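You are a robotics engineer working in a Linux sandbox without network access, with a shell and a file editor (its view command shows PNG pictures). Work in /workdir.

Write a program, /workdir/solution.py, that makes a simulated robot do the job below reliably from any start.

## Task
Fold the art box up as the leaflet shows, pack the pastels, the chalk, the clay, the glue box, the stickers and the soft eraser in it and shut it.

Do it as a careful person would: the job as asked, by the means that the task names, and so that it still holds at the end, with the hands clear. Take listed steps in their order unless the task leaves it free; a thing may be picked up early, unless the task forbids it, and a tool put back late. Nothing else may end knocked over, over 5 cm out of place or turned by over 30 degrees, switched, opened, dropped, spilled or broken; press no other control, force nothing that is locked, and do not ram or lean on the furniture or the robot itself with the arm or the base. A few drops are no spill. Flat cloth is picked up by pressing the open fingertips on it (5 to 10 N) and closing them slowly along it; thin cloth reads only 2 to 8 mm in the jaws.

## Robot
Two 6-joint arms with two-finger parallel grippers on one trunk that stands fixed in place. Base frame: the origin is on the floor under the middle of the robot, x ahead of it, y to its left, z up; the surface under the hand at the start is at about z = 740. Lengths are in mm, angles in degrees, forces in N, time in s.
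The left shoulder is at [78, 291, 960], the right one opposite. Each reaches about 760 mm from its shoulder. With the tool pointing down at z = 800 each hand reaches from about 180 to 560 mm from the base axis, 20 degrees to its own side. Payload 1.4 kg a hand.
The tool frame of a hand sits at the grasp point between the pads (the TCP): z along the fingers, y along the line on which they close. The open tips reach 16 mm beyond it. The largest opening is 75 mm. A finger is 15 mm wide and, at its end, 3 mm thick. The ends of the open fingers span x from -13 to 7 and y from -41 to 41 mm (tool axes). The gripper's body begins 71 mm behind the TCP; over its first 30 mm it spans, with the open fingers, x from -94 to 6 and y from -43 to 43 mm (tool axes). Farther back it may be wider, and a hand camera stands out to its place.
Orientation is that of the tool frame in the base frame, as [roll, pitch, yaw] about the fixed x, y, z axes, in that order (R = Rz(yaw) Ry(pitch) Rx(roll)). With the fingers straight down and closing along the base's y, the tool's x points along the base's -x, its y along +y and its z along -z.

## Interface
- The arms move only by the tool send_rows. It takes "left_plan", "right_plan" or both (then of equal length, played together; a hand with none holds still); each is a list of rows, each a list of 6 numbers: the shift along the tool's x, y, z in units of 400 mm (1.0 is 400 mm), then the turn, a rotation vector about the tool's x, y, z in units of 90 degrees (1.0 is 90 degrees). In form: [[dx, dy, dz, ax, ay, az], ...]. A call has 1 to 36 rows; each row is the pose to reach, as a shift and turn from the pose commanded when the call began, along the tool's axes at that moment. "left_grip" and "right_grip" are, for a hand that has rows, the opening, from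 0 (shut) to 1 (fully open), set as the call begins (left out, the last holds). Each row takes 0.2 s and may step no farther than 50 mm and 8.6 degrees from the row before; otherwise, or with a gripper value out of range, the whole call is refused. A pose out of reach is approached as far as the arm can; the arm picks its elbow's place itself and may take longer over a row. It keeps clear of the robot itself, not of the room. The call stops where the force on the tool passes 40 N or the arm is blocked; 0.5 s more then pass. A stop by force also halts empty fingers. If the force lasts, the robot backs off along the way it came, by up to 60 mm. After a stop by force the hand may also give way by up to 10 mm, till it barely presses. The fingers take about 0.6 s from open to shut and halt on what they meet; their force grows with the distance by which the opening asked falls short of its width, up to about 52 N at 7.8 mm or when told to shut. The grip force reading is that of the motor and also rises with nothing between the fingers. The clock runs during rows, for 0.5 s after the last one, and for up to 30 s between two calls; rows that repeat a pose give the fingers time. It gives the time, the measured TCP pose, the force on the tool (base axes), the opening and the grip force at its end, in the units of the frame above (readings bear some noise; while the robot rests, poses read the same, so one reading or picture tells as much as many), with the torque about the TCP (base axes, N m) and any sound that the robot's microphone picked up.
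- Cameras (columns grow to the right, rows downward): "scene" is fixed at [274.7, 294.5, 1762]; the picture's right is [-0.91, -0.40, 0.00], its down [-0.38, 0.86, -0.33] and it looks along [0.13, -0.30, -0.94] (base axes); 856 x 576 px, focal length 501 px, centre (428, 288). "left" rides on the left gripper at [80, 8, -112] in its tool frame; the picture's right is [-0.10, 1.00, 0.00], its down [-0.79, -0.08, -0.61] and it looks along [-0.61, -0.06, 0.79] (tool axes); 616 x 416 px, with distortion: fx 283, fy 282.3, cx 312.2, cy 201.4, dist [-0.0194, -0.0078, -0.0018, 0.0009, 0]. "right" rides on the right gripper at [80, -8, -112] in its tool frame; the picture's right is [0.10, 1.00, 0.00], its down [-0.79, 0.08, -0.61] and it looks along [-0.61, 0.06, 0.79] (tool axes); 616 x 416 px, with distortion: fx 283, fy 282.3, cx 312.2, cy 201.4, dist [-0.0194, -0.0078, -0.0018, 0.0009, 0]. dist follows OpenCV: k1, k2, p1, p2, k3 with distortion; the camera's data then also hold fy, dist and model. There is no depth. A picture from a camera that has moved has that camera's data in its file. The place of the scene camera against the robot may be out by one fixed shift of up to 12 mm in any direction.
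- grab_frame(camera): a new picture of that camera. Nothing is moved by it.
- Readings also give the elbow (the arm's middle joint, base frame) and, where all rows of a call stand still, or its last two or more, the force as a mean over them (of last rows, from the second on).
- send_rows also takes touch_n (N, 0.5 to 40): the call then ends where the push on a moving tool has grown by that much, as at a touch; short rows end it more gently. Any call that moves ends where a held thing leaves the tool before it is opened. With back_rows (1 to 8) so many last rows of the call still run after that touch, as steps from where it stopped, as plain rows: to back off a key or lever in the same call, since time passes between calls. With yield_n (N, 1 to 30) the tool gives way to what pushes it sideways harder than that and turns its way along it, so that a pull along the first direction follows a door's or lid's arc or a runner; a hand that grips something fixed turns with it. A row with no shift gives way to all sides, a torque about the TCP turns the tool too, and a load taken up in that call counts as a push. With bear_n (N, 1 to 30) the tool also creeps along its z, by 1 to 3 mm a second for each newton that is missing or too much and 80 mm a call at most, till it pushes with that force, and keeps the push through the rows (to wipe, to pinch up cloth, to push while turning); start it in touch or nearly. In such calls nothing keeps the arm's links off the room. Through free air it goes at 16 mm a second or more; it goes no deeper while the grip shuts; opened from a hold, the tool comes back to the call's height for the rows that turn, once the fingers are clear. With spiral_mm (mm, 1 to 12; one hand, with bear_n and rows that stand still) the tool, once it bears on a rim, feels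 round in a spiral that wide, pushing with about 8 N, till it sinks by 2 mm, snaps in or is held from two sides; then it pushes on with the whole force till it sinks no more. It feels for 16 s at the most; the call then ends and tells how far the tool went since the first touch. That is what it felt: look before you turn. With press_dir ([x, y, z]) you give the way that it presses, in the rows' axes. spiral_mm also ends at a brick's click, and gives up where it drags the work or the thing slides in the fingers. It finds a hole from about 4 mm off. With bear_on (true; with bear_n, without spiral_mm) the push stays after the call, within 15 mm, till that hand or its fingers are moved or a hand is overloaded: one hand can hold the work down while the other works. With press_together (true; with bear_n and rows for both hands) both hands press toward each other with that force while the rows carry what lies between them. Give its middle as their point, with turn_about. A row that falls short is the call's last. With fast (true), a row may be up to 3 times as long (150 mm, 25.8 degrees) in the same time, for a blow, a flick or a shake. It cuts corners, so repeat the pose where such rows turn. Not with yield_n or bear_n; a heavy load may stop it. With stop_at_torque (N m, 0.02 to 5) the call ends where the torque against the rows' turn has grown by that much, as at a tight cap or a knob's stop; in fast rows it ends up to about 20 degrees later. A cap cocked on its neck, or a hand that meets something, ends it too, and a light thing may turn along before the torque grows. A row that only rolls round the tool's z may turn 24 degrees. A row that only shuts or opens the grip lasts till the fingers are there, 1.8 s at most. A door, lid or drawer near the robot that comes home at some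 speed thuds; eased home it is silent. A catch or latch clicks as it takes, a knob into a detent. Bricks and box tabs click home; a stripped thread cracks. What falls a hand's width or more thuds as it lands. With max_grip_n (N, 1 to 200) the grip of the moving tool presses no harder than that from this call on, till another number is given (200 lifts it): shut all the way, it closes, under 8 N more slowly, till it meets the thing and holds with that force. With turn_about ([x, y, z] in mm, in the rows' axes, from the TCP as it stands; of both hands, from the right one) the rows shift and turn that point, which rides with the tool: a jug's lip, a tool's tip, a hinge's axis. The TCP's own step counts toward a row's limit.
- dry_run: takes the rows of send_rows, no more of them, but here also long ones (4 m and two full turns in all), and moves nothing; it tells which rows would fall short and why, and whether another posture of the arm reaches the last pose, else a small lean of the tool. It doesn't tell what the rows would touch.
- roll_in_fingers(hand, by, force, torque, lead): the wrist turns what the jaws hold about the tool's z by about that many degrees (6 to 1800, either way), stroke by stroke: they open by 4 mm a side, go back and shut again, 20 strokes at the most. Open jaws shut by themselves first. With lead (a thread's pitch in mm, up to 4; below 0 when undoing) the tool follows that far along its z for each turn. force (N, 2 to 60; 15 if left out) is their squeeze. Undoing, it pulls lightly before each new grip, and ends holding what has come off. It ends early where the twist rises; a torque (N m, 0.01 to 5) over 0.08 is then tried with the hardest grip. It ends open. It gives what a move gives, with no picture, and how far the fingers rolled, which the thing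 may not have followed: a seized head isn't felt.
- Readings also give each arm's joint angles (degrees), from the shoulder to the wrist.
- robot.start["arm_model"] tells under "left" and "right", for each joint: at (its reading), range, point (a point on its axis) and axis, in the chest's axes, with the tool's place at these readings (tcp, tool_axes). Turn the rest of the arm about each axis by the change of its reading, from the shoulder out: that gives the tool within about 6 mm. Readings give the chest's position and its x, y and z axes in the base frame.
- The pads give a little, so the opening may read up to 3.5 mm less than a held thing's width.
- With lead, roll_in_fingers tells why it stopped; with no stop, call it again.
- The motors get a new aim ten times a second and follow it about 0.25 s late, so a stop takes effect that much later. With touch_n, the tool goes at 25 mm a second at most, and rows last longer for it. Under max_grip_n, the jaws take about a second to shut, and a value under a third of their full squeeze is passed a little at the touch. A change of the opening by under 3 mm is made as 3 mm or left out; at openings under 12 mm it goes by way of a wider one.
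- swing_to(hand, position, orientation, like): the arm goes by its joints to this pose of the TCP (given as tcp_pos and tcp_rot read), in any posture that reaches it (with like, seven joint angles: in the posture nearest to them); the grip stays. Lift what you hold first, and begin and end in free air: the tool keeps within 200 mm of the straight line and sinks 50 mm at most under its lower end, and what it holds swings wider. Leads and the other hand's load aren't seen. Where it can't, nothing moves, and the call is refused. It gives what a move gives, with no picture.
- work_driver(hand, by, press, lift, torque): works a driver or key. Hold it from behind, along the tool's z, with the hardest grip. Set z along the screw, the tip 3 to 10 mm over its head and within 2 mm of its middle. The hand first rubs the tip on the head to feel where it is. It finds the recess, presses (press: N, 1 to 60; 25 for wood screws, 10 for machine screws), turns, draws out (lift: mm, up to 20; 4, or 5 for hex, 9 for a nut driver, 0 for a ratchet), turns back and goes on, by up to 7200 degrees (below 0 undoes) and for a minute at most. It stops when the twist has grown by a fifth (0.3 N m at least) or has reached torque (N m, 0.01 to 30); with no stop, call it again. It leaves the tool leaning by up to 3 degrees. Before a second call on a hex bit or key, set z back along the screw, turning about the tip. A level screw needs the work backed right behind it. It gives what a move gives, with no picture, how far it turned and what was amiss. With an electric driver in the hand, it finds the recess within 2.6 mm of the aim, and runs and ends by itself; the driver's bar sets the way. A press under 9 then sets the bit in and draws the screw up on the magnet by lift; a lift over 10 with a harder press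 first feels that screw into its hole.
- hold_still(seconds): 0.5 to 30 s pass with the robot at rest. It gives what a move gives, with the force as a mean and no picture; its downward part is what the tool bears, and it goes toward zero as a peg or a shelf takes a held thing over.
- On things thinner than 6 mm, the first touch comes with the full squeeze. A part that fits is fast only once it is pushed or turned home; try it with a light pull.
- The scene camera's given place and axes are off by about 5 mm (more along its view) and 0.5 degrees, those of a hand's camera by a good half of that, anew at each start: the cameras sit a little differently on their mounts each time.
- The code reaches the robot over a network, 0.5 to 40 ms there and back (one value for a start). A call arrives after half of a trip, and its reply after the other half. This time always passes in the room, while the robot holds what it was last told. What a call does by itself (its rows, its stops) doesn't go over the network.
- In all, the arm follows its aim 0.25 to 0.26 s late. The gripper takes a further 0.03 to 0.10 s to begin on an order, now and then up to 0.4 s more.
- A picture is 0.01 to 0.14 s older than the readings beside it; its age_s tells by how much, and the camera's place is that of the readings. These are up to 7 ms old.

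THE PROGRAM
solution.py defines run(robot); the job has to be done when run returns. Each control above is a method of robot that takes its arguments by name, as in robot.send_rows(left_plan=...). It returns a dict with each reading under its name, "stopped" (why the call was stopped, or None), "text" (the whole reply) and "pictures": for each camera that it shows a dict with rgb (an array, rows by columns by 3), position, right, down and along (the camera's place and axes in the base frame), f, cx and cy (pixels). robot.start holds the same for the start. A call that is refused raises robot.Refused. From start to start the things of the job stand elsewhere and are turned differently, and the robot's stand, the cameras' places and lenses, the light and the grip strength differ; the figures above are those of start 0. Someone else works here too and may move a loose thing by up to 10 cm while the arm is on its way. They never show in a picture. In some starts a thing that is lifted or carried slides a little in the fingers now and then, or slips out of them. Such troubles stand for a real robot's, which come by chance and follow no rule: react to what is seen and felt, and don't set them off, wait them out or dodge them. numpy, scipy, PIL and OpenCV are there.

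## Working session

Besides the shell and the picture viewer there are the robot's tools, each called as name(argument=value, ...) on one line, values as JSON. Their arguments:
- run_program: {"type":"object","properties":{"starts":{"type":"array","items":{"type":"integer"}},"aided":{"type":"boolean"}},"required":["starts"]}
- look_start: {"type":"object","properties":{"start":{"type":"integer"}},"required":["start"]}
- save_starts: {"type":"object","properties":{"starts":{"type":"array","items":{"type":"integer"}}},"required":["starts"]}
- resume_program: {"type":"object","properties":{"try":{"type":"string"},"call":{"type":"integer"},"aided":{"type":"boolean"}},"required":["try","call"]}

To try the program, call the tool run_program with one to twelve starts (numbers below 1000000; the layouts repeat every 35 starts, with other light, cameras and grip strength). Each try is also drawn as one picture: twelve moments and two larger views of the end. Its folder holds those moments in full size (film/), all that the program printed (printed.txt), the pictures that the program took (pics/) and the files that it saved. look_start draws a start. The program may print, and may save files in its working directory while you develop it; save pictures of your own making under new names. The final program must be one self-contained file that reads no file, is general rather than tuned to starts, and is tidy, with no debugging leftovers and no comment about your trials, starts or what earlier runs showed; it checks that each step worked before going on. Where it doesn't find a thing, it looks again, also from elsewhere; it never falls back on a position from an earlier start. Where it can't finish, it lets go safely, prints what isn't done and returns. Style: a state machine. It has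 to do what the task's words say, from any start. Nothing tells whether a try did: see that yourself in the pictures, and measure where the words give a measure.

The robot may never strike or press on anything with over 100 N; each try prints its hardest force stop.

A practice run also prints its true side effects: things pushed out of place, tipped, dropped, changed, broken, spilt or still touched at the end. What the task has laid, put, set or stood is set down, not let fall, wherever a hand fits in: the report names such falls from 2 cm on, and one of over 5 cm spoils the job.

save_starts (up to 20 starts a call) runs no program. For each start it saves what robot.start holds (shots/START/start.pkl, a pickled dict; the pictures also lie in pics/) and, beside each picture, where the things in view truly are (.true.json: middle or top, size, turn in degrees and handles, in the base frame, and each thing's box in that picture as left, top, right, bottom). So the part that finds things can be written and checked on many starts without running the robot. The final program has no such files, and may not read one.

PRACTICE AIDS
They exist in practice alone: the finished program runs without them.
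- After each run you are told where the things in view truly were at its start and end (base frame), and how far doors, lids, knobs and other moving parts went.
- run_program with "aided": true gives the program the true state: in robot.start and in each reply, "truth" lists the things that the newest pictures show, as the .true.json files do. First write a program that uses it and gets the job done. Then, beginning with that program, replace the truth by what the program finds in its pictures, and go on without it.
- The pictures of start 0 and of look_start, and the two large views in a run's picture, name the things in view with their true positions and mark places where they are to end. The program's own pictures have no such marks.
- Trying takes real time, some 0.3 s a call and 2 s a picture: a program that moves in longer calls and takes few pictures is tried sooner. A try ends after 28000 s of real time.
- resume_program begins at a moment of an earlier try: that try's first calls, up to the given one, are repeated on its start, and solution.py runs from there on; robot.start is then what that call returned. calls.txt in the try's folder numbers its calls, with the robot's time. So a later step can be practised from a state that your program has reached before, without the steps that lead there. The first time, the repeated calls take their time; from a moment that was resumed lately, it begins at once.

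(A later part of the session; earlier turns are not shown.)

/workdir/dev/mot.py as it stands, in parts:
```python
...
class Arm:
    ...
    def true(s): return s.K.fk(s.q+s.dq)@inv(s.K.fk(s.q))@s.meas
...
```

```bash
cd /workdir; ls; ls dev runs; cat dev/base.py; cat dev/mot.py
```

```text
dev
pics
runs
shots
solution.py
start0
dev:
__pycache__
base.py
e1.py
e2.py
e3.py
e4.py
e5.py
e6.py
e7.py
geo.py
mock.py
mot.py
show.py
t1.py
t10.py
t2.py
t3.py
t4.py
t5.py
t6.py
t7.py
t8.py
t9.py
top.py

runs:
003_start25
004_start25
005_start25
006_start25
007_start25
008_start25
009_start25
010_start25
011_start25
012_start25
013_start25
014_start25
015_start25
016_start25
017_start25
018_start25
019_start25
020_start25
import numpy as np, pickle, time, cv2
from scipy.spatial.transform import Rotation as Rot
np.set_printoptions(precision=1,suppress=True,linewidth=200)
def unit(v):
    v=np.asarray(v,float); return v/np.linalg.norm(v)
def rotv(v): return cv2.Rodrigues(np.asarray(v,float))[0]
def logR(R): return Rot.from_matrix(R).as_rotvec()
def rot(axis,deg): return rotv(unit(axis)*np.radians(deg))
def pose(p=(0,0,0),R=None):
    T=np.eye(4); T[:3,3]=p
    if R is not None: T[:3,:3]=R
    return T
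def inv(T):
    return pose(-T[:3,:3].T@T[:3,3],T[:3,:3].T)
def app(T,P): return np.asarray(P,float)@T[:3,:3].T+T[:3,3]
def rpy(a): return Rot.from_euler('xyz',a,degrees=True).as_matrix()
def torpy(R): return Rot.from_matrix(R).as_euler('xyz',degrees=True)
def blend(A,B,s):
    return pose(A[:3,3]+s*(B[:3,3]-A[:3,3]),A[:3,:3]@rotv(s*logR(A[:3,:3].T@B[:3,:3])))
def gap(A,B): return np.linalg.norm(A[:3,3]-B[:3,3]),np.degrees(np.linalg.norm(logR(A[:3,:3].T@B[:3,:3])))
def aim(z,x):
    z=unit(z); x=unit(np.asarray(x,float)-z*np.dot(x,z)); return np.c_[x,np.cross(z,x),z]
J=[0,1,3,4,5,6]
import math
class Kin:
    """closed-form kinematics"""
    L1,L2,L3,BEND,R0=264.0,252.2,74.1,13.76,20.0
    W=np.array([-44.1,0,-166.2])
    lim=np.array([[-148,173],[-88,118],[2,175],[-88,88],[2,178],[-118,118.]])
    def __init__(s,start,side):
        s.sg=1 if side=='right' else -1
        s.base=np.array([60,-300.*s.sg,960])
    def chain(s,q):
        q1,q2,q3,q4,q5,q6=np.radians(q); az=s.sg*q1; up=np.array([0,0,1.])
        r=np.array([math.cos(az),math.sin(az),0]); n=np.array([-r[1],r[0],0])
        d=lambda a:r*math.sin(a)+up*math.cos(a)
        S=s.base+s.R0*r; E=S+s.L1*d(q2); P=E+s.L2*d(q2+q3-math.radians(s.BEND)); u=d(q2+q3+q4); Wp=P+s.L3*u
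        a5=d(q2+q3+q4+math.pi/2); z=u*math.sin(q5)+s.sg*n*math.cos(q5)
        y0=np.cross(z,a5); x=a5*math.cos(q6)+s.sg*y0*math.sin(q6)
        R=np.c_[x,np.cross(z,x),z]
        return pose(Wp-R@s.W,R),np.array([s.base,S,E,P,Wp,Wp]),np.array([s.sg*up,n,n,n,s.sg*a5,s.sg*z])
    def fk(s,q): return s.chain(q)[0]
    def jac(s,q):
        T,P,A=s.chain(q); return T,np.vstack([np.cross(A,T[:3,3]-P).T,A.T]),P,A
    def ik(s,G):
        """joint angles and their least distance from a limit (negative: out of reach)"""
        Wp=G[:3,:3]@s.W+G[:3,3]-s.base; az=math.atan2(Wp[1],Wp[0]); c,sn=math.cos(az),math.sin(az)
        M=np.array([[c,sn,0],[-sn,c,0],[0,0,1]])@G[:3,:3]; x,z=M[:,0],M[:,2]
        q5=math.acos(max(-1,min(1,s.sg*z[1]))); ph=math.atan2(z[0],z[2])%(2*math.pi)
        pr=math.hypot(Wp[0],Wp[1])-s.R0-s.L3*math.sin(ph); pz=Wp[2]-s.L3*math.cos(ph); D=math.hypot(pr,pz)
        k=(D*D-s.L1**2-s.L2**2)/(2*s.L1*s.L2); e=math.acos(max(-1,min(1,k)))
        q2=math.atan2(pr,pz)-math.atan2(s.L2*math.sin(e),s.L1+s.L2*math.cos(e)); q3=e+math.radians(s.BEND)
        a5=np.array([math.cos(ph),0,-math.sin(ph)]); y0=(z[1]*a5[2],z[2]*a5[0]-z[0]*a5[2],-z[1]*a5[0])
        q6=math.atan2(s.sg*(x@y0),x@a5)
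        q=np.degrees([s.sg*az,q2,q3,ph-q2-q3,q5,q6])
        return q,min((q-s.lim[:,0]).min(),(s.lim[:,1]-q).min(),(s.L1+s.L2-4-D)/2)
def campose(p): return pose(p['position'],np.c_[p['right'],p['down'],p['along']])
def project(p,Pc):
    x=Pc[...,0]/Pc[...,2]; y=Pc[...,1]/Pc[...,2]
    if 'dist' in p:
        k1,k2,p1,p2,k3=p['dist']; r=np.minimum(x*x+y*y,3); g=1+r*(k1+r*(k2+r*k3))
        x,y=x*g+2*p1*x*y+p2*(r+2*x*x),y*g+p1*(r+2*y*y)+2*p2*x*y
    return np.stack([p['f']*x+p['cx'],p.get('fy',p['f'])*y+p['cy']],-1)
from base import *
LOG=[None]
def log(*a):
    if LOG[0] is None: LOG[0]=open('log.txt','w')
    print(*a,file=LOG[0],flush=True)
CAL25={'left':[0.24,0.26,0.29,-0.64,1.06,-2.56],'right':[0.29,-0.18,0.8,-1.46,0.75,2.89]}
KP=np.array([80,80,80,10,10,10.])
class Arm:
    def __init__(s,st,side):
        s.side=side; s.K=Kin(st,side); s.dq=np.array(CAL25[side]); s.read(st); s.cmd=s.meas.copy(); s.qc=s.q.copy()
    def read(s,r):
        n=s.side; s.q=np.array(r[n+'_joint angles'])[J]; s.meas=pose(r[n+'_tcp_pos'],rpy(r[n+'_tcp_rot']))
        s.F=np.array(r.get(n+'_mean force',r[n+'_wrist_force'])); s.w=r[n+'_grip_width']; s.M=np.array(r[n+'_wrist_torque'])
    def true(s): return s.K.fk(s.q+s.dq)@inv(s.K.fk(s.q))@s.meas
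    def tocmd(s,G):
        F=None
        if isinstance(G,tuple): G,F,at=G
        q,e=s.K.ik(G)
        if e<0: log('UNREACHABLE',s.side,round(e,1),q); raise Exception('unreachable')
        s.qc=q-s.dq
        if F is None: return s.K.fk(s.qc)
        T,Jm,P,A=s.K.jac(q); tau=np.cross(A,(app(T,at)-P)/1000)@np.asarray(F,float)
        return s.K.fk(s.qc+np.degrees(tau/KP))
class Bot:
    def __init__(s,robot):
        s.r=robot; s.A={n:Arm(robot.start,n) for n in ('left','right')}; s.L=s.A['left']; s.R=s.A['right']; s.T={}; s.n=0; s.ims=[]
        for t in robot.start.get('truth',[]): s.T[t['name']]=t
    def upd(s,r):
        for a in s.A.values(): a.read(r)
        s.t=r['time_s']
        extra=[l for l in r['text'].split('\n') if l and not l.startswith(('left','right','chest','time_s'))]
        if extra: log('   >>',extra)
        return r
    def swing(s,a,G):
        C=a.tocmd(G); s.upd(s.r.swing_to(hand=a.side,position=list(C[:3,3]),orientation=list(torpy(C[:3,:3])))); a.cmd=C
    def go(s,paths,grip={},step=25,turn=8,hold=0,**kw):
        paths={a:[a.tocmd(G) for G in (p if isinstance(p,list) else [p])] for a,p in paths.items()}
        rows={a:[] for a in paths}; prev={a:a.cmd for a in paths}
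        for k in range(max(len(p) for p in paths.values())):
            tg={a:p[min(k,len(p)-1)] for a,p in paths.items()}
            n=max(max(1,int(np.ceil(max(np.array(gap(prev[a],tg[a]))/[step,turn])))) for a in paths)
            for a in paths: rows[a]+=[blend(prev[a],tg[a],(i+1)/n) for i in range(n)]
            prev=tg
        for a in paths: rows[a]+=[rows[a][-1]]*hold
        N=len(next(iter(rows.values())))
        for i in range(0,N,36):
            args=dict(kw)
            for a in paths:
                D=[inv(a.cmd)@C for C in rows[a][i:i+36]]
                args[a.side+'_plan']=[[*map(float,d[:3,3]/400),*map(float,logR(d[:3,:3])/(np.pi/2))] for d in D]
                if a in grip: args[a.side+'_grip']=float(np.clip(grip[a]/75,0,1))
            r=s.upd(s.r.send_rows(**args))
            for a in paths:
                if r['stopped']:
                    cand=[a.cmd]+rows[a][i:i+36]; cand=[blend(u,v,f) for u,v in zip(cand,cand[1:]) for f in np.linspace(0,1,11)]
                    a.cmd=min(cand,key=lambda C:np.dot(gap(C,a.meas),[1,2]))
                else: a.cmd=rows[a][i:i+36][-1]
            if r['stopped']: return r
        return r
    def snap(s,tag,cams=('scene','left','right')):
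        seen={}; ims=[]
        for c in cams:
            g=s.r.grab_frame(camera=c)
            for t in g.get('truth',[]): seen[t['name']]=t
            im=g['pictures'][c]['rgb'][:,:,::-1]
            if c=='scene': im=im[130:130+312,270:270+462]; im=cv2.resize(im,(616,416),interpolation=cv2.INTER_CUBIC)
            ims.append(im)
        s.T.update(seen); im=np.hstack(ims); cv2.putText(im,tag,(5,25),0,.8,(0,0,255),2); cv2.imwrite(f'snap_{s.n:02d}.png',im); s.n+=1
        b=seen.get('art box')
        log('SNAP',s.n-1,tag,(b['centre'],b['yaw'],b['tilt']) if b else '',{''.join(w[0] for w in n.split()[2:]) if n!='art box lid' else 'lid':t['now'] for n,t in seen.items() if 'now' in t and abs(t['now'])>0.5})
    def box(s):
        b=s.T['art box']; return pose([*b['centre'][:2],740],rot([0,0,1],b['yaw']))
def tip(p,R,off=(0,0,16)): return pose(np.asarray(p,float)-R@np.asarray(off,float),R)
```

```bash
cd /workdir; cat dev/geo.py; cat dev/e4.py; cat dev/e5.py; cat dev/mock.py; cat dev/show.py
```

```text
from base import *
TABLE=740.; CARD=2.8; TIP=14.
def mirror(pts): return pts+[(u,-v) for u,v in pts[::-1]]
# name: parent, hinge middle and outward direction in the parent's (u,v), outline in its own (u,v)
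EAR=[(0,-23.2),(59.9,-23.2),(59.9,14.5),(39.9,24.5),(0,24.5)]
WING=[(0,-75.5),(12.9,-71.8),(27.9,-56.4),(44.6,-26.8),(44.6,57.8),(0,75.3)]
flip=lambda pts:[(u,-v) for u,v in pts[::-1]]
PANELS={'floor':(None,(0,0),0,mirror([(-101.5,-86.6),(101.5,-86.6)])),
 'far':('floor',(101.5,0),0,mirror([(0,-83.2),(52.8,-83.2)])),
 'near':('floor',(-101.5,0),180,mirror([(0,-83.2),(52.8,-83.2)])),
 'far front ear':('far',(26.4,-83.2),-90,EAR),'far back ear':('far',(26.4,83.2),90,flip(EAR)),
 'near front ear':('near',(26.4,83.2),90,flip(EAR)),'near back ear':('near',(26.4,-83.2),-90,EAR),
 'front':('floor',(0,-86.6),-90,mirror([(0,-101.5),(53.1,-101.5)])),
 'top':('front',(53.1,0),0,mirror([(0,-99),(6.8,-99)])),
 'inner':('top',(6.8,0),0,mirror([(0,-98.6),(50.1,-95.7)])),
 'back':('floor',(0,86.6),90,mirror([(0,-101.5),(53.1,-101.5)])),
 'lid':('back',(53.1,0),0,mirror([(0,-97.1),(163.1,-97.1)])),
 'flap':('lid',(163.1,0),0,mirror([(0,-92.2),(45,-80.3)])),
 'far wing':('lid',(81.5,-97.1),-90,WING),'near wing':('lid',(81.5,97.1),90,flip(WING))}
def frames(B,ang):
    """pose of every panel; B is the floor's mid-plane"""
    F={'floor':B}
    for n,(par,at,turn,_) in PANELS.items():
        if par: F[n]=F[par]@pose([*at,0],rot([0,0,1],turn)@rot([0,1,0],-ang.get(n,0)))
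    return F
def hand_balls(side,w):
    """spheres (x,y,z,r) in the tool frame"""
    S=[]
    for s in (-1,1):
        for z,xs,r in ((10,(-5,3),3),(0,(-13,1),4.5),(-15,(-24,-12,0),6.5),(-32,(-36,-19,-3),10),(-50,(-50,-29,-8),14),(-61,(-80,),11)):
            S+=[(x,s*(w/2+r),z,r) for x in xs]
    S+=[(x,y,-84,20) for x in (-76,-44,-12) for y in (-26,0,26)]
    S+=[(-44,0,z,36) for z in (-125,-160,-185)]
    c=8 if side=='left' else -8
    S+=[(80,c,-112,19),(45,c*.6,-118,9),(15,c*.3,-124,9)]
    return np.array(S,float)
def balls(K,side,q,w):
    T,P,A=K.chain(q); H=hand_balls(side,w)
    up=unit(np.cross(P[3]-P[2],A[2])); back=-K.sg*A[4]
    link=[(*(P[3]+(P[2]-P[3])*f+up*h),r) for f,h,r in ((0,0,42),(.2,12,36),(.4,24,36),(.6,36,38),(.8,48,42),(1,20,55))]+[(*(P[4]+back*55),38),(*(P[3]+back*45),34)]+[(*(P[2]+(P[1]-P[2])*f),42) for f in (.3,.6)]
    return np.vstack([np.c_[app(T,H[:,:3]),H[:,3]],link])

def pinch(P,u,v,slant=0,side=1):
    """tool pose with the fingertips at (u,v) of panel P, the hand leaning toward side*v, the camera on that side"""
    c,s=np.cos(np.radians(slant)),np.sin(np.radians(slant))
    return P@pose([u,v,0],aim([-c,-s*side,0],[-s,c*side,0]))@pose([0,0,-TIP])
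SLAB=(np.array([-110,-455,825.]),np.array([155,455,890.]))
def slab_gap(S):
    d=np.maximum(np.maximum(SLAB[0]-S[:,:3],S[:,:3]-SLAB[1]),0); return (np.linalg.norm(d,axis=1)-S[:,3]).min()
from mot import *
def run(robot):
    b=Bot(robot); L,R=b.L,b.R; B=pose([461,-111,740],rot([0,0,1],-0.4))
    b.swing(R,pose([300,-300,900],aim([0,0,-1],[-1,0,0])))
    RL=aim([0.4,-0.7,-1],[0,1,0]); TP=(0,0,14); H=np.array([138,60,0.])
    b.swing(L,B@tip(H+[0,0,60],RL))
    b.go({L:B@tip(H+[0,0,10],RL)},{L:0},hold=2)
    b.go({L:[B@tip(H+[0,0,2],RL),(B@tip(H+[0,0,2],RL),[0,0,-16],TP)]},step=5,hold=2); log(L.F,app(inv(B)@L.true(),TP))
    w=40; OF=(-7.3,w/2,14); R0=aim([0,0,-1],[0,-1,0]); y=-20
    def G(th,lean,roll,psi,adv=0,z=0):
        r=255.8-adv; c,s=np.cos(np.radians(th)),np.sin(np.radians(th))
        return B@tip([101.5-r*c,y,r*s+z],rot([0,0,1],-psi)@rot([0,1,0],-lean)@rot([1,0,0],roll)@R0,OF)
    def F(th,P,up): c,s=np.cos(np.radians(th)),np.sin(np.radians(th)); return [P*c+up*s,0,-P*s+up*c]
    def rep(t): log(t,app(inv(B)@R.true(),OF),R.F,R.w)
    b.swing(R,G(0,8,-4,8,-10,70)); b.go({R:G(0,8,-4,8,-8,10)},{R:w},hold=1)
    b.go({R:[G(0,8,-4,8,-8),(G(0,8,-4,8,-8),[0,0,-3],OF)]},hold=1,step=5); rep('down')
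    b.go({R:[(G(0,8,-4,8),[0,0,-3],OF),(G(0,8,-4,8),[4.5,0,-3],OF)]},hold=1,step=5); rep('in')
    b.go({R:[(G(th,lean,roll,psi,adv),F(th,P,up),OF) for th,lean,roll,psi,P,up,adv in ((4,8,-4,8,4.5,.5,0),(4,8,25,8,4.5,.5,0),(7,18,25,-3,4.5,.7,0),(15,22,25,-3,4,1,3),(22,35,15,0,2,1.5,10),(22,42,0,0,0,1.5,30))]},step=8,turn=5); rep('hooked')
    b.snap('hooked')
    T=R.true(); b.go({R:T@pose([0,w/2-2,0])},{R:0},hold=4,step=5); rep('grip'); b.snap('grip')
    b.go({L:B@tip(H+[0,0,20],RL)}); b.go({L:B@tip(H+[-50,150,200],RL)}); b.snap('free')
    c=app(inv(R.true()),b.T['art box left side']['centre']); log('side centre in tool',c)
    hinge=(0,0,c[2]+26.4)
    def N(ang,z=1.5): return B@tip([-101.5+10,y,z],rot([0,1,0],ang-90)@R0,hinge)
    b.go({R:[N(70,60),N(80,30)]}); b.snap('80'); 
    for ang in (80,95,110,125):
        b.go({R:N(ang)},{R:0},hold=2,step=8,turn=5); rep(ang); b.snap('held %d'%ang,('scene','right'))
        b.go({R:N(ang-15)},{R:0},hold=2,step=8,turn=5); 
        b.go({R:N(ang-15)},{R:60},hold=10); b.snap('free %d'%ang,('scene','right'))
        b.go({R:N(ang-15)},{R:0},hold=3)
    b.go({R:N(95)},{R:60},hold=10); b.snap('end',('scene','right')); robot.hold_still(20); b.snap('end',('scene','right'))
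from mot import *
def run(robot):
    b=Bot(robot); L,R=b.L,b.R; B=pose([492,-104,740],rot([0,0,1],1))
    R0=aim([0,0,-1],[0,-1,0]); TP=(0,0,14)
    b.go({R:pose([0,0,60])@R.true()})
    def N(ang,B,z=1.4,back=0): return B@tip([-101.5,0,z],rot([0,1,0],ang-90)@rot([1,0,0],0),(0,0,0))@pose([0,-10,24+back],rot([1,0,0],30)@R0)@pose([0,0,-14])
    b.swing(R,N(65,B,back=50)); b.snap('pre',('scene','right')); B=b.box()
    b.go({R:N(60,B)},{R:40},hold=1); b.go({R:N(60,B)},{R:0},hold=3); b.go({R:N(90,B,30)})
    B=pose([400,-110,740],rot([0,0,1],-22))
    b.go({R:[N(90,B,30),N(90,B,0)]}); b.snap('moved',('scene','right'))
    def rel(a,tag):
        b.go({R:N(a,B)},hold=1); b.go({R:N(a,B)},{R:40},hold=4); b.snap(tag,('scene','right')); b.go({R:N(a,B)},{R:0},hold=3)
    def bend(a,t=0):
        b.go({R:N(a,B,-2)},hold=3,turn=6)
        if t: b.upd(robot.hold_still(seconds=t))
        log(a,R.F,R.M*100,np.degrees(logR(R.true()[:3,:3]@N(a,B)[:3,:3].T))); b.snap('held %d'%a,('scene','right'))
    bend(110,30); rel(62,'after 30 s')
    for i in range(2): bend(110); rel(62,'repeat')
    bend(130); rel(65,'free'); bend(145); rel(75,'free'); bend(155); rel(80,'free')
from base import *
import sys,json,importlib,os
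class Mock:
    class Refused(Exception): pass
    def __init__(s,n):
        s.start=pickle.load(open(f'/workdir/shots/{n}/start.pkl','rb')); s.truth=json.load(open(f'/workdir/shots/{n}/pics/000_scene.true.json'))['things']
        s.start['truth']=s.truth; s.r=dict(s.start); s.r['text']=''
        s.T={h:pose(s.start[h+'_tcp_pos'],rpy(s.start[h+'_tcp_rot'])) for h in('left','right')}; s.K={h:Kin(s.start,h) for h in s.T}
    def rep(s):
        for h,T in s.T.items():
            q,m=s.K[h].ik(T); s.r[h+'_tcp_pos']=T[:3,3]; s.r[h+'_tcp_rot']=torpy(T[:3,:3]); s.r[h+'_joint angles']=np.insert(q,2,0)
        return dict(s.r)
    def swing_to(s,hand,position,orientation,like=None): s.T[hand]=pose(position,rpy(orientation)); return s.rep()
    def send_rows(s,**k):
        for h in s.T:
            if h+'_plan' in k:
                for r in k[h+'_plan']:
                    G=s.T[h]@pose(np.array(r[:3])*400,rotv(np.array(r[3:])*np.pi/2)); q,m=s.K[h].ik(G)
                    if m<0: print('row out of reach',h,q)
                s.T[h]=G; s.r['time_s']+=len(k[h+'_plan'])*.2
        return s.rep()
    def hold_still(s,seconds): return s.rep()
    def grab_frame(s,camera): return dict(pictures=s.start['pictures'],truth=s.truth)
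if __name__=='__main__':
    os.makedirs('/tmp/mock',exist_ok=True); os.chdir('/tmp/mock')
    try: importlib.import_module(sys.argv[1]).run(Mock(int(sys.argv[2]) if len(sys.argv)>2 else 25)); print('mock ok')
    except Exception as e:
        import traceback; print(''.join(traceback.format_exc().splitlines(True)[3:7])); print(open('log.txt').read()[-300:])
    open('/workdir/solution.py','w').write(f"import sys; sys.path.insert(0,'/workdir/dev')\nfrom {sys.argv[1]} import run\n")
import sys,glob,cv2,numpy as np,os
d=sorted(glob.glob('/workdir/runs/*'),key=lambda p:int(os.path.basename(p).split('_')[0]))[-1]
a=sys.argv[1:]
if a and not a[0].isdigit(): d=glob.glob('/workdir/runs/'+a[0][1:]+'*')[0]; a=a[1:]
f=sorted(glob.glob(d+'/snap_*.png'))
if a: f=[f[int(i)] for i in a]
ims=[cv2.imread(x) for x in f]
if ims:
    w=max(i.shape[1] for i in ims); per=max(1,1900//w); ims=[np.pad(i,((0,0),(0,w-i.shape[1]),(0,0))) for i in ims]
    while len(ims)%per: ims.append(ims[0]*0)
    m=np.vstack([np.hstack(ims[i:i+per]) for i in range(0,len(ims),per)]); s=min(1,1500/m.shape[1],1600/m.shape[0])
    cv2.imwrite('/tmp/a.png',cv2.resize(m,None,fx=s,fy=s,interpolation=cv2.INTER_AREA))
if not a: print(open(d+'/log.txt').read())
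```

```bash
cd /workdir; cat dev/t3.py; echo ------; cat dev/t4.py; echo -----; cat dev/t10.py; echo ----; cat dev/top.py; python3 -c "
import json
d=json.load(open('shots/25/pics/000_scene.true.json'))
for t in d['things']: print(t)
print([k for k in d])
"
```

```text
from base import *
from scipy.optimize import least_squares
from scipy.ndimage import map_coordinates
st,rec=pickle.load(open('../runs/004_start25/rec.pkl','rb'))
P0=dict(iy=-196,ix=95.5,ix2=99.5,ty=-198.5,t0=40,t1=74,fx=101.5,ex0=104.5,ex1=152.5,ey=142.5,cx=141.5,cy=123,sx=154.8,
 wx=140.5,wy0=146,wy1=196,wy2=281,wy3=297,wa=110,way=152,wb=125,wby=169,lx0=91,lx1=80,ly=348,s0=37.5,s1=74.5,sy0=-83,sy1=-77.5)
names=list(P0)
def segs(v):
    p=type('o',(),dict(zip(names,v)))
    L=[[(0,p.iy),(p.t0-3,p.iy)],[(p.t0+2,p.ty),(p.t1-2,p.ty)],[(p.t1+3,p.iy),(p.ix,p.iy),(p.ix2,-146.5)],
       [(p.fx,-139),(p.fx,-88)],[(p.ex0,-88),(p.ex0,-p.ey),(p.cx,-p.ey),(p.ex1,-p.cy),(p.ex1,-86)],[(p.sx,-82),(p.sx,82)],
       [(p.ex1,86),(p.ex1,p.cy),(p.cx,p.ey),(p.ex0,p.ey),(p.ex0,88)],[(p.fx,88),(p.fx,139)],
       [(97.1,p.wy0),(110,p.way),(125,p.wby),(p.wx,p.wy1),(p.wx,p.wy2),(97.1,p.wy3)],[(p.lx0,302.8),(p.lx1,p.ly),(0,p.ly)],
       [(p.s0,p.sy0),(p.s0,p.sy1),(p.s1,p.sy1),(p.s1,p.sy0),(p.s0,p.sy0)]]
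    S=[(a,b) for l in L for a,b in zip(l,l[1:])]
    S=np.array(S,float); M=S[:,::-1]*[-1,1]
    return np.concatenate([S,M])
v0=np.array(list(P0.values()),float)
S=segs(v0); idx=[];fr=[]
for i,(a,b) in enumerate(S):
    l=np.linalg.norm(b-a); n=max(1,int((l-4)/4))
    for k in range(n): idx.append(i); fr.append((2+(k+.5)/n*(l-4))/l)
idx=np.array(idx); fr=np.array(fr)[:,None]
def pts(v):
    S=segs(v); P=S[idx,0]*(1-fr)+S[idx,1]*fr; D=S[idx,1]-S[idx,0]; D/=np.linalg.norm(D,axis=1)[:,None]
    return np.c_[P,np.full(len(P),1.4)],np.c_[D,0*D[:,0]]
def dT(x): return pose(x[:3],rotv(x[3:6]/200))
def match(p,T,v,rad):
    if 'L' not in p:
        f=p['rgb'].astype(np.float32); p['L']=cv2.GaussianBlur(f[...,2],(0,0),0.6)
        dark=((f.max(2)<95)&(f.max(2)-f.min(2)<22)).astype(np.uint8)
        p['M']=cv2.dilate(cv2.morphologyEx(dark,cv2.MORPH_OPEN,np.ones((6,6))),np.ones((9,9)))
    P,D=pts(v); Pc=app(T,P); uv=project(p,Pc); t=project(p,app(T,P+D))-uv; t/=np.linalg.norm(t,axis=1)[:,None]
    n=np.c_[t[:,1],-t[:,0]]; o=project(p,app(T,P+np.c_[D[:,1],-D[:,0],0*D[:,0]]))-uv; n*=np.sign((n*o).sum(1))[:,None]
    s=np.arange(-rad-3,rad+3.01,0.5); Q=uv[:,None]+s[None,:,None]*n[:,None]
    h,w=p['L'].shape
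    ok=(Pc[:,2]>40)&(uv[:,0]>4)&(uv[:,0]<w-5)&(uv[:,1]>4)&(uv[:,1]<h-5)
    I=sum(map_coordinates(p['L'],[Q[...,1]+k*t[:,1:2],Q[...,0]+k*t[:,0:1]],order=1,mode='nearest') for k in(-1,0,1))/3
    M=map_coordinates(p['M'],[Q[...,1],Q[...,0]],order=0,mode='nearest')
    g=(I[:,:-2]-I[:,2:]); g[M[:,1:-1]>0]=0
    sc=g*np.exp(-0.5*(s[1:-1]/rad)**2)*(I[:,:-2]>70)
    k=np.argmax(sc[:,4:-4],1)+4; r=np.arange(len(k))
    for _ in range(2): k=np.clip(k+(g[r,k+1]>g[r,k])-(g[r,k-1]>g[r,k]),1,g.shape[1]-2)
    a,b,c=g[r,k-1],g[r,k],g[r,k+1]; d=s[1:-1][k]+0.5*np.clip(0.5*(a-c)/np.minimum(a-2*b+c,-1e-6),-1,1)
    ok&=(b>10)&(M[r,len(s)//2]==0)
    return np.where(ok)[0],(uv+d[:,None]*n)[ok],n[ok]
def res(p,T,v,m,P=None):
    if P is None: P=pts(v)[0]
    return ((project(p,app(T,P[m[0]]))-m[1])*m[2]).sum(1)
B=pose([461,-111,741.4],rot([0,0,1],-0.4))
def fit(p,T,v,rads):
    P=pts(v)[0]
    for rad in rads:
        m=match(p,T,v,rad)
        x=least_squares(lambda x:np.r_[res(p,dT(x)@T,v,m,P),x*0.02],np.zeros(6),loss='cauchy',f_scale=max(rad/6,0.4)).x; T=dT(x)@T
    r=res(p,T,v,m,P); return T,m,(np.abs(r)<0.8).sum(),np.median(np.abs(r))
if __name__=='__main__':
    v=v0.copy()
    for r in rec: r['T']=inv(campose(r['pic']))@B
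    for it in range(4):
        for r in rec:
            r['T'],r['m'],r['n'],r['med']=fit(r['pic'],r['T'],v,[30,20,12,8,4,3] if it==0 else [4,2])
        good=[r for r in rec if r['med']<0.6 and r['n']>60]
        def f(x):
            P=pts(x)[0]; return np.concatenate([res(r['pic'],r['T'],x,r['m'],P) for r in good]+[(x-v0)*0.05])
        v=least_squares(f,v,loss='cauchy',f_scale=0.5).x
        print(len(good),np.median([r['med'] for r in good]))
    print({k:round(float(x),1) for k,x in zip(names,v)})
    for i,r in enumerate(rec):
        E=inv(campose(r['pic']))@B@inv(r['T']); s=r['side']; Tt=pose(r[s+'_tcp_pos'],rpy(r[s+'_tcp_rot']))
        true=campose(r['pic'])@E@inv(campose(r['pic']))@Tt
        if i%2==0: print(i,r['n'],round(r['med'],2),'tcp err',true[:3,3]-Tt[:3,3],'rot',np.degrees(logR(true[:3,:3]@Tt[:3,:3].T)))
    for r in rec: r['pic'].pop('L'); r['pic'].pop('M')
    pickle.dump((st,rec,v),open('/tmp/fit.pkl','wb'))
------
from base import *
from scipy.optimize import least_squares
st,rec,v=pickle.load(open('/tmp/fit.pkl','rb'))
def dT(x): return pose(x[:3],rotv(np.radians(x[3:6])))
B0=pose([461,-111,741.4],rot([0,0,1],-0.4))
np.set_printoptions(precision=2)
def grav(K,q):
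    F=K.frames(q); T,Jm,P,A=K.jac(q)
    c=[(P[1]+P[2])/2,(P[2]+P[3])/2,P[4],app(T,[-44,0,-100])]; m=[1.4,1.0,0.6,0.9]; first=[1,2,3,5]
    tau=np.zeros(6)
    for ci,mi,f in zip(c,m,first):
        for j in range(f+1): tau[j]+=A[j]@np.cross((ci-P[j])/1000,[0,0,-9.81*mi])
    return tau
for side in ('left','right'):
    K=Kin(st,side); R=[r for r in rec if r['side']==side]
    prev=K.q0
    for r in R:
        r['q']=np.array(r[side+'_joint angles'])[J]; r['dir']=np.sign(r['q']-prev); prev=r['q']; r['tau']=grav(K,r['q'])
        r['Tm']=pose(r[side+'_tcp_pos'],rpy(r[side+'_tcp_rot']))
        r['C']=inv(r['Tm'])@campose(r['pic'])
    C0=blend(R[0]['C'],R[0]['C'],0)
    print('C spread',np.std([r['C'][:3,3] for r in R],0), np.std([np.degrees(logR(r['C'][:3,:3]@C0[:3,:3].T)) for r in R],0), np.mean([r['C'][:3,3] for r in R],0))
    C0[:3,3]=np.mean([r['C'][:3,3] for r in R],0); C0[:3,:3]=Rot.from_matrix([r['C'][:3,:3] for r in R]).mean().as_matrix()
    print('start C',(inv(K.T0)@campose(st['pictures'][side]))[:3].round(3).tolist())
    for src in ('fk','tcp','cam'):
      for mode in ('off','off+sag','off+sag+sgn','off+sag+sgn+dir'):
        def f(x,raw=False):
            out=[]
            for r in R:
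                dq=x[:6].copy()
                if 'sag' in mode: dq+=x[15:21]*r['tau']
                if 'sgn' in mode: dq+=x[21:27]*np.tanh(r['tau']/0.05)
                if 'dir' in mode: dq+=x[27:33]*r['dir']
                D=K.fk(r['q']+dq)@inv(K.fk(r['q']))
                Tm={'fk':K.fk(r['q']),'tcp':r['Tm'],'cam':campose(r['pic'])@inv(C0)}[src]
                Tt=D@Tm
                obs=B0@dT([x[12],x[13],0,0,0,x[14]])@inv(r['T'])@inv(dT(x[6:12])@C0)
                out.append(np.r_[obs[:3,3]-Tt[:3,3],np.degrees(logR(obs[:3,:3]@Tt[:3,:3].T))*3])
            if raw: return np.array(out)
            return np.r_[np.ravel(out),x[:6]/3,x[6:9]/3,x[9:12]/0.5,x[12:15]/0.5,x[15:]/1]
        x=least_squares(f,np.zeros(33)).x; e=f(x,True)
        print(side,src,mode,'rms',e.std(0)/[1,1,1,3,3,3])
        if src=='fk': print('    off',x[:6],'cam',x[6:12],'B',x[12:15],'\n    sag',x[15:21],'sgn',x[21:27],'dir',x[27:])
-----
from geo import *
K={s:Kin(None,s) for s in('left','right')}
def m(side,G,w=3):
    q,e=K[side].ik(G)
    return int(min(e,slab_gap(balls(K[side],side,q,w))))
def best(side,fn,cands): return max((min(m(side,G) for G in fn(c)),c) for c in cands)
for x in (380,410,440,470):
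  for y in (-100,-30,40):
    out=[]
    for yaw in (0,-12,-24):
        B=pose([x,y,741.4],rot([0,0,1],yaw)); P=lambda n,a:frames(B,{n:a})[n]
        a=best('right',lambda c:[pinch(P('near',a),24,c[1],c[0],1) for a in (75,110,145)],[(d,v) for d in (30,) for v in (0,40)])
        b=best('right',lambda c:[pinch(P('far',a),24,c[1],c[0],-1) for a in (90,110,145)]+[pose(B[:3,:3]@[45,0,-20])@pinch(P('far',80),24,c[1],c[0],-1)],[(d,v) for d in (30,) for v in (-40,)])
        e=[]
        for n,side in (('far front ear','right'),('near front ear','right'),('far back ear','left'),('near back ear','left')):
            def f(c):
                out=[]
                for a in (35,100,160):
                    E=frames(B,{'far':88,'near':88,n:a})[n]; up=np.sign(E[2,1]); out.append(E@pose([36,up*4,0],aim([0,-up,0],[c,0,0]))@pose([0,0,-TIP]))
                return out
            e.append(best(side,f,(1,-1)))
        out.append(f'{yaw}: N{a[0]} F{b[0]} ears'+str([k[0] for k in e]))
    print(x,y,' | '.join(out))
----
from base import *
import sys
S=1.6
xs=np.arange(900,0,-S); ys=np.arange(600,-600,-S)
Y,X=np.meshgrid(ys,xs); ims=[]
for s in sys.argv[1:]:
    d=pickle.load(open(f'../shots/{s}/start.pkl','rb')); p=d['pictures']['scene']
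    uv=project(p,app(inv(campose(p)),np.stack([X,Y,0*X+740],-1))).astype(np.float32)
    m=cv2.remap(p['rgb'],uv[...,0],uv[...,1],cv2.INTER_CUBIC)[:,:,::-1].copy()
    px=lambda x,y:(int((600-y)/S),int((900-x)/S))
    for y in (300,-300): cv2.circle(m,px(60,y),int(530/S),(0,255,0),1)
    for x in range(100,900,100): cv2.line(m,px(x,600),px(x,570),(255,0,0),1); cv2.putText(m,str(x),px(x,565),0,.4,(255,0,0),1)
    cv2.line(m,px(0,0),px(960,0),(255,0,0),1)
    cv2.putText(m,str(s),(3,22),0,.8,(0,0,255),2); ims.append(m)
if len(ims)%2: ims.append(ims[0]*0)
cv2.imwrite('/tmp/a.png',np.vstack([np.hstack(ims[i:i+2]) for i in range(0,len(ims),2)]))
{'name': 'art box', 'centre': [461.0, -111.0, 741.0], 'size': [203.0, 173.0, 3.0], 'yaw': 0.0, 'tilt': 0, 'foot_top_z': [740.0, 743.0], 'box': [410, 222, 563, 367]}
{'name': 'pastels', 'centre': [312.0, 308.0, 748.0], 'size': [92.0, 54.0, 17.0], 'yaw': 93.0, 'tilt': 0, 'foot_top_z': [740.0, 757.0], 'box': [243, 464, 319, 533]}
{'name': 'art box inside', 'top': [461.0, -110.0, 743.0], 'size': [176.0, 136.0], 'yaw': 0.0}
{'name': 'chalk', 'centre': [594.0, 296.0, 750.0], 'size': [85.0, 36.0, 21.0], 'yaw': -97.0, 'tilt': 0, 'foot_top_z': [740.0, 761.0], 'box': [189, 309, 250, 351]}
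{'name': 'clay', 'centre': [423.0, 337.0, 749.0], 'size': [75.0, 30.0, 18.0], 'yaw': -167.0, 'tilt': 0, 'foot_top_z': [740.0, 758.0], 'box': [210, 412, 258, 465]}
{'name': 'glue box', 'centre': [413.0, -396.0, 750.0], 'size': [72.0, 40.0, 20.0], 'yaw': 1.0, 'tilt': 0, 'foot_top_z': [740.0, 760.0], 'box': [633, 216, 670, 264]}
{'name': 'stickers', 'centre': [310.0, -307.0, 750.0], 'size': [50.0, 50.0, 20.0], 'yaw': -9.0, 'tilt': 0, 'foot_top_z': [740.0, 760.0], 'box': [616, 294, 661, 333]}
{'name': 'soft eraser', 'centre': [554.0, -418.0, 748.0], 'size': [60.0, 26.0, 16.0], 'yaw': -25.0, 'tilt': 0, 'foot_top_z': [740.0, 756.0]}
{'name': 'art box left front ear', 'centre': [332.0, -223.0, 741.0], 'handles': [[343.0, -246.0, 741.0]], 'moves': 'turns', 'axis': [-1.0, 0.01, 0.0], 'pivot': [332.0, -194.0, 741.0], 'now': -0.0, 'shut_open': [90.0, 0.0], 'box': [562, 306, 606, 347]}
{'name': 'art box left side', 'centre': [333.0, -110.0, 741.0], 'moves': 'turns', 'axis': [0.01, 1.0, 0.0], 'pivot': [360.0, -111.0, 741.0], 'now': 0.0, 'shut_open': [90.0, 0.0], 'box': [470, 320, 579, 396]}
{'name': 'art box front wall', 'centre': [460.0, -225.0, 741.0], 'moves': 'turns', 'axis': [-1.0, 0.01, 0.0], 'pivot': [460.0, -198.0, 741.0], 'now': -0.0, 'shut_open': [90.0, 0.0], 'box': [500, 214, 591, 320]}
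{'name': 'art box wall top', 'centre': [460.0, -255.0, 741.0], 'moves': 'turns', 'axis': [-1.0, 0.01, 0.0], 'pivot': [460.0, -251.0, 741.0], 'now': -0.0, 'shut_open': [90.0, 0.0], 'box': [559, 252, 593, 304]}
{'name': 'art box inner wall', 'centre': [460.0, -284.0, 741.0], 'handles': [[460.0, -302.0, 741.0]], 'moves': 'turns', 'axis': [-1.0, 0.01, 0.0], 'pivot': [460.0, -258.0, 741.0], 'now': -0.0, 'shut_open': [90.0, 0.0], 'box': [548, 230, 618, 302]}
{'name': 'art box left back ear', 'centre': [334.0, 2.0, 741.0], 'handles': [[345.0, 25.0, 741.0]], 'moves': 'turns', 'axis': [1.0, -0.01, 0.0], 'pivot': [333.0, -27.0, 741.0], 'now': 0.0, 'shut_open': [90.0, 0.0], 'box': [437, 368, 485, 407]}
{'name': 'art box back wall', 'centre': [462.0, 2.0, 741.0], 'moves': 'turns', 'axis': [1.0, -0.01, 0.0], 'pivot': [462.0, -25.0, 741.0], 'now': -0.0, 'shut_open': [90.0, 0.0], 'box': [380, 263, 468, 382]}
{'name': 'art box right front ear', 'centre': [588.0, -225.0, 741.0], 'handles': [[584.0, -248.0, 741.0]], 'moves': 'turns', 'axis': [-1.0, 0.01, 0.0], 'pivot': [589.0, -196.0, 741.0], 'now': -0.0, 'shut_open': [90.0, 0.0], 'box': [484, 191, 523, 221]}
['time_s', 'things']
```

View /workdir/shots/25/pics/000_scene.png

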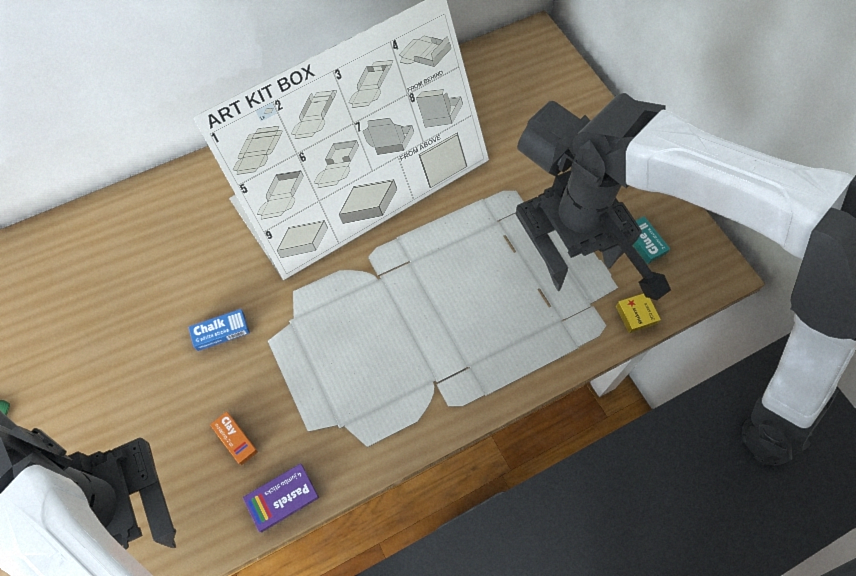

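```bash
cd /workdir; head -c 600 runs/020_start25/calls.txt; echo; tail -3 runs/020_start25/calls.txt | cut -c1-200; python3 - <<'E'
import json,glob
names={}
for f in glob.glob('shots/*/pics/000_*.true.json'):
    for t in json.load(open(f))['things']: names[t['name']]=names.get(t['name'],0)+1
print(names)
E
cat runs/015_start25/log.txt | head -30
```

```text
1 1.1 s swing_to
2 1.1 s grab_frame
3 4.5 s send_rows
4 6.1 s send_rows
5 8.4 s send_rows
6 10.9 s send_rows
7 11.0 s grab_frame
8 14.6 s send_rows
9 14.7 s grab_frame
10 15.9 s send_rows
11 16.0 s grab_frame
12 17.3 s send_rows
13 18.9 s send_rows
14 21.6 s send_rows
15 24.1 s send_rows
16 24.2 s grab_frame
17 27.8 s send_rows
18 27.8 s grab_frame
19 28.9 s send_rows
20 29.0 s grab_frame
21 29.8 s send_rows
22 31.3 s send_rows
23 36.2 s send_rows
24 39.8 s send_rows
25 39.8 s grab_frame
26 45.2 s send_rows
27 45.2 s grab_frame
28 46.8 s send_rows

26 45.2 s send_rows
27 45.2 s grab_frame
28 46.8 s send_rows
{'art box': 105, 'pastels': 105, 'art box inside': 105, 'chalk': 105, 'clay': 105, 'glue box': 105, 'stickers': 105, 'soft eraser': 105, 'art box left front ear': 99, 'art box left side': 90, 'art box front wall': 93, 'art box wall top': 87, 'art box inner wall': 84, 'art box left back ear': 87, 'art box back wall': 75, 'art box right front ear': 54, 'art box left lid wing': 48, 'art box lid flap': 39, 'art box lid': 33, 'art box right lid wing': 21, 'art box right back ear': 6, 'art box right side': 12, 'green gym shirt': 6}
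[-0.3  0.3 16.7] [132.2  62.5  -0.1]
down [-163.8  -19.     0.1] [-1.3 -0.5  3.1] 40.0
in [-151.5  -18.8    0.3] [-4.5 -0.6  1. ] 40.3
hooked [-114.4  -25.4   81.1] [-2.5 -2.1 -1.2] 40.2
SNAP 0 hooked ([472.0, -116.0, 780.0], 2.0, 22) {'ls': 4.7, 'rs': 21.1, 'bw': 5.9, 'rlw': 2.9}
grip [-115.1  -22.2   78.5] [ 5.1  0.6 -1.8] 2.1
SNAP 1 grip ([471.0, -116.0, 780.0], 1.0, 22) {'ls': 24.1, 'rs': 21.3, 'bw': 5.5, 'rlw': 3.3}
SNAP 2 free ([470.0, -115.0, 782.0], 1.0, 19) {'ls': 26.9, 'lid': 1.0, 'bw': 1.3, 'rlw': 2.5}
side centre in tool [-22.1  -1.7   9.3]
SNAP 3 80 ([472.0, -110.0, 758.0], 0.0, 9) {'ls': 69.0, 'fw': 0.8, 'rlw': 2.0}
80 [-111.6  -14.6   23.3] [-0.2  0.   0.9] 2.1
SNAP 4 held 80 ([474.0, -110.0, 744.0], 0.0, 1) {'ls': 77.5, 'fw': 0.8, 'bw': -0.8, 'rlw': 1.4}
SNAP 5 free 80 ([481.0, -110.0, 742.0], 1.0, 0) {'ls': 38.1, 'fw': 0.6, 'rlw': 1.4}
95 [-94.3 -10.9  35.6] [-1.   0.6  4.6] 2.1
SNAP 6 held 95 ([489.0, -107.0, 742.0], 1.0, 0) {'ls': 89.6, 'fw': 0.9, 'bw': -0.8, 'rlw': 1.3}
SNAP 7 free 95 ([493.0, -107.0, 742.0], 1.0, 0) {'ls': 44.6, 'fw': 0.7, 'rlw': 1.3}
110 [-82.4  -9.7  43.2] [1.1 0.4 6.5] 1.9
SNAP 8 held 110 ([491.0, -104.0, 741.0], 1.0, 0) {'ls': 103.3, 'fw': 0.7, 'rlw': 1.0}
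SNAP 9 free 110 ([492.0, -104.0, 742.0], 1.0, 0) {'ls': 52.0, 'fw': 0.6, 'rlw': 1.0}
UNREACHABLE right -4.5 [ 26.6  72.8  46.6  92.5  74.9 -67.4]
```

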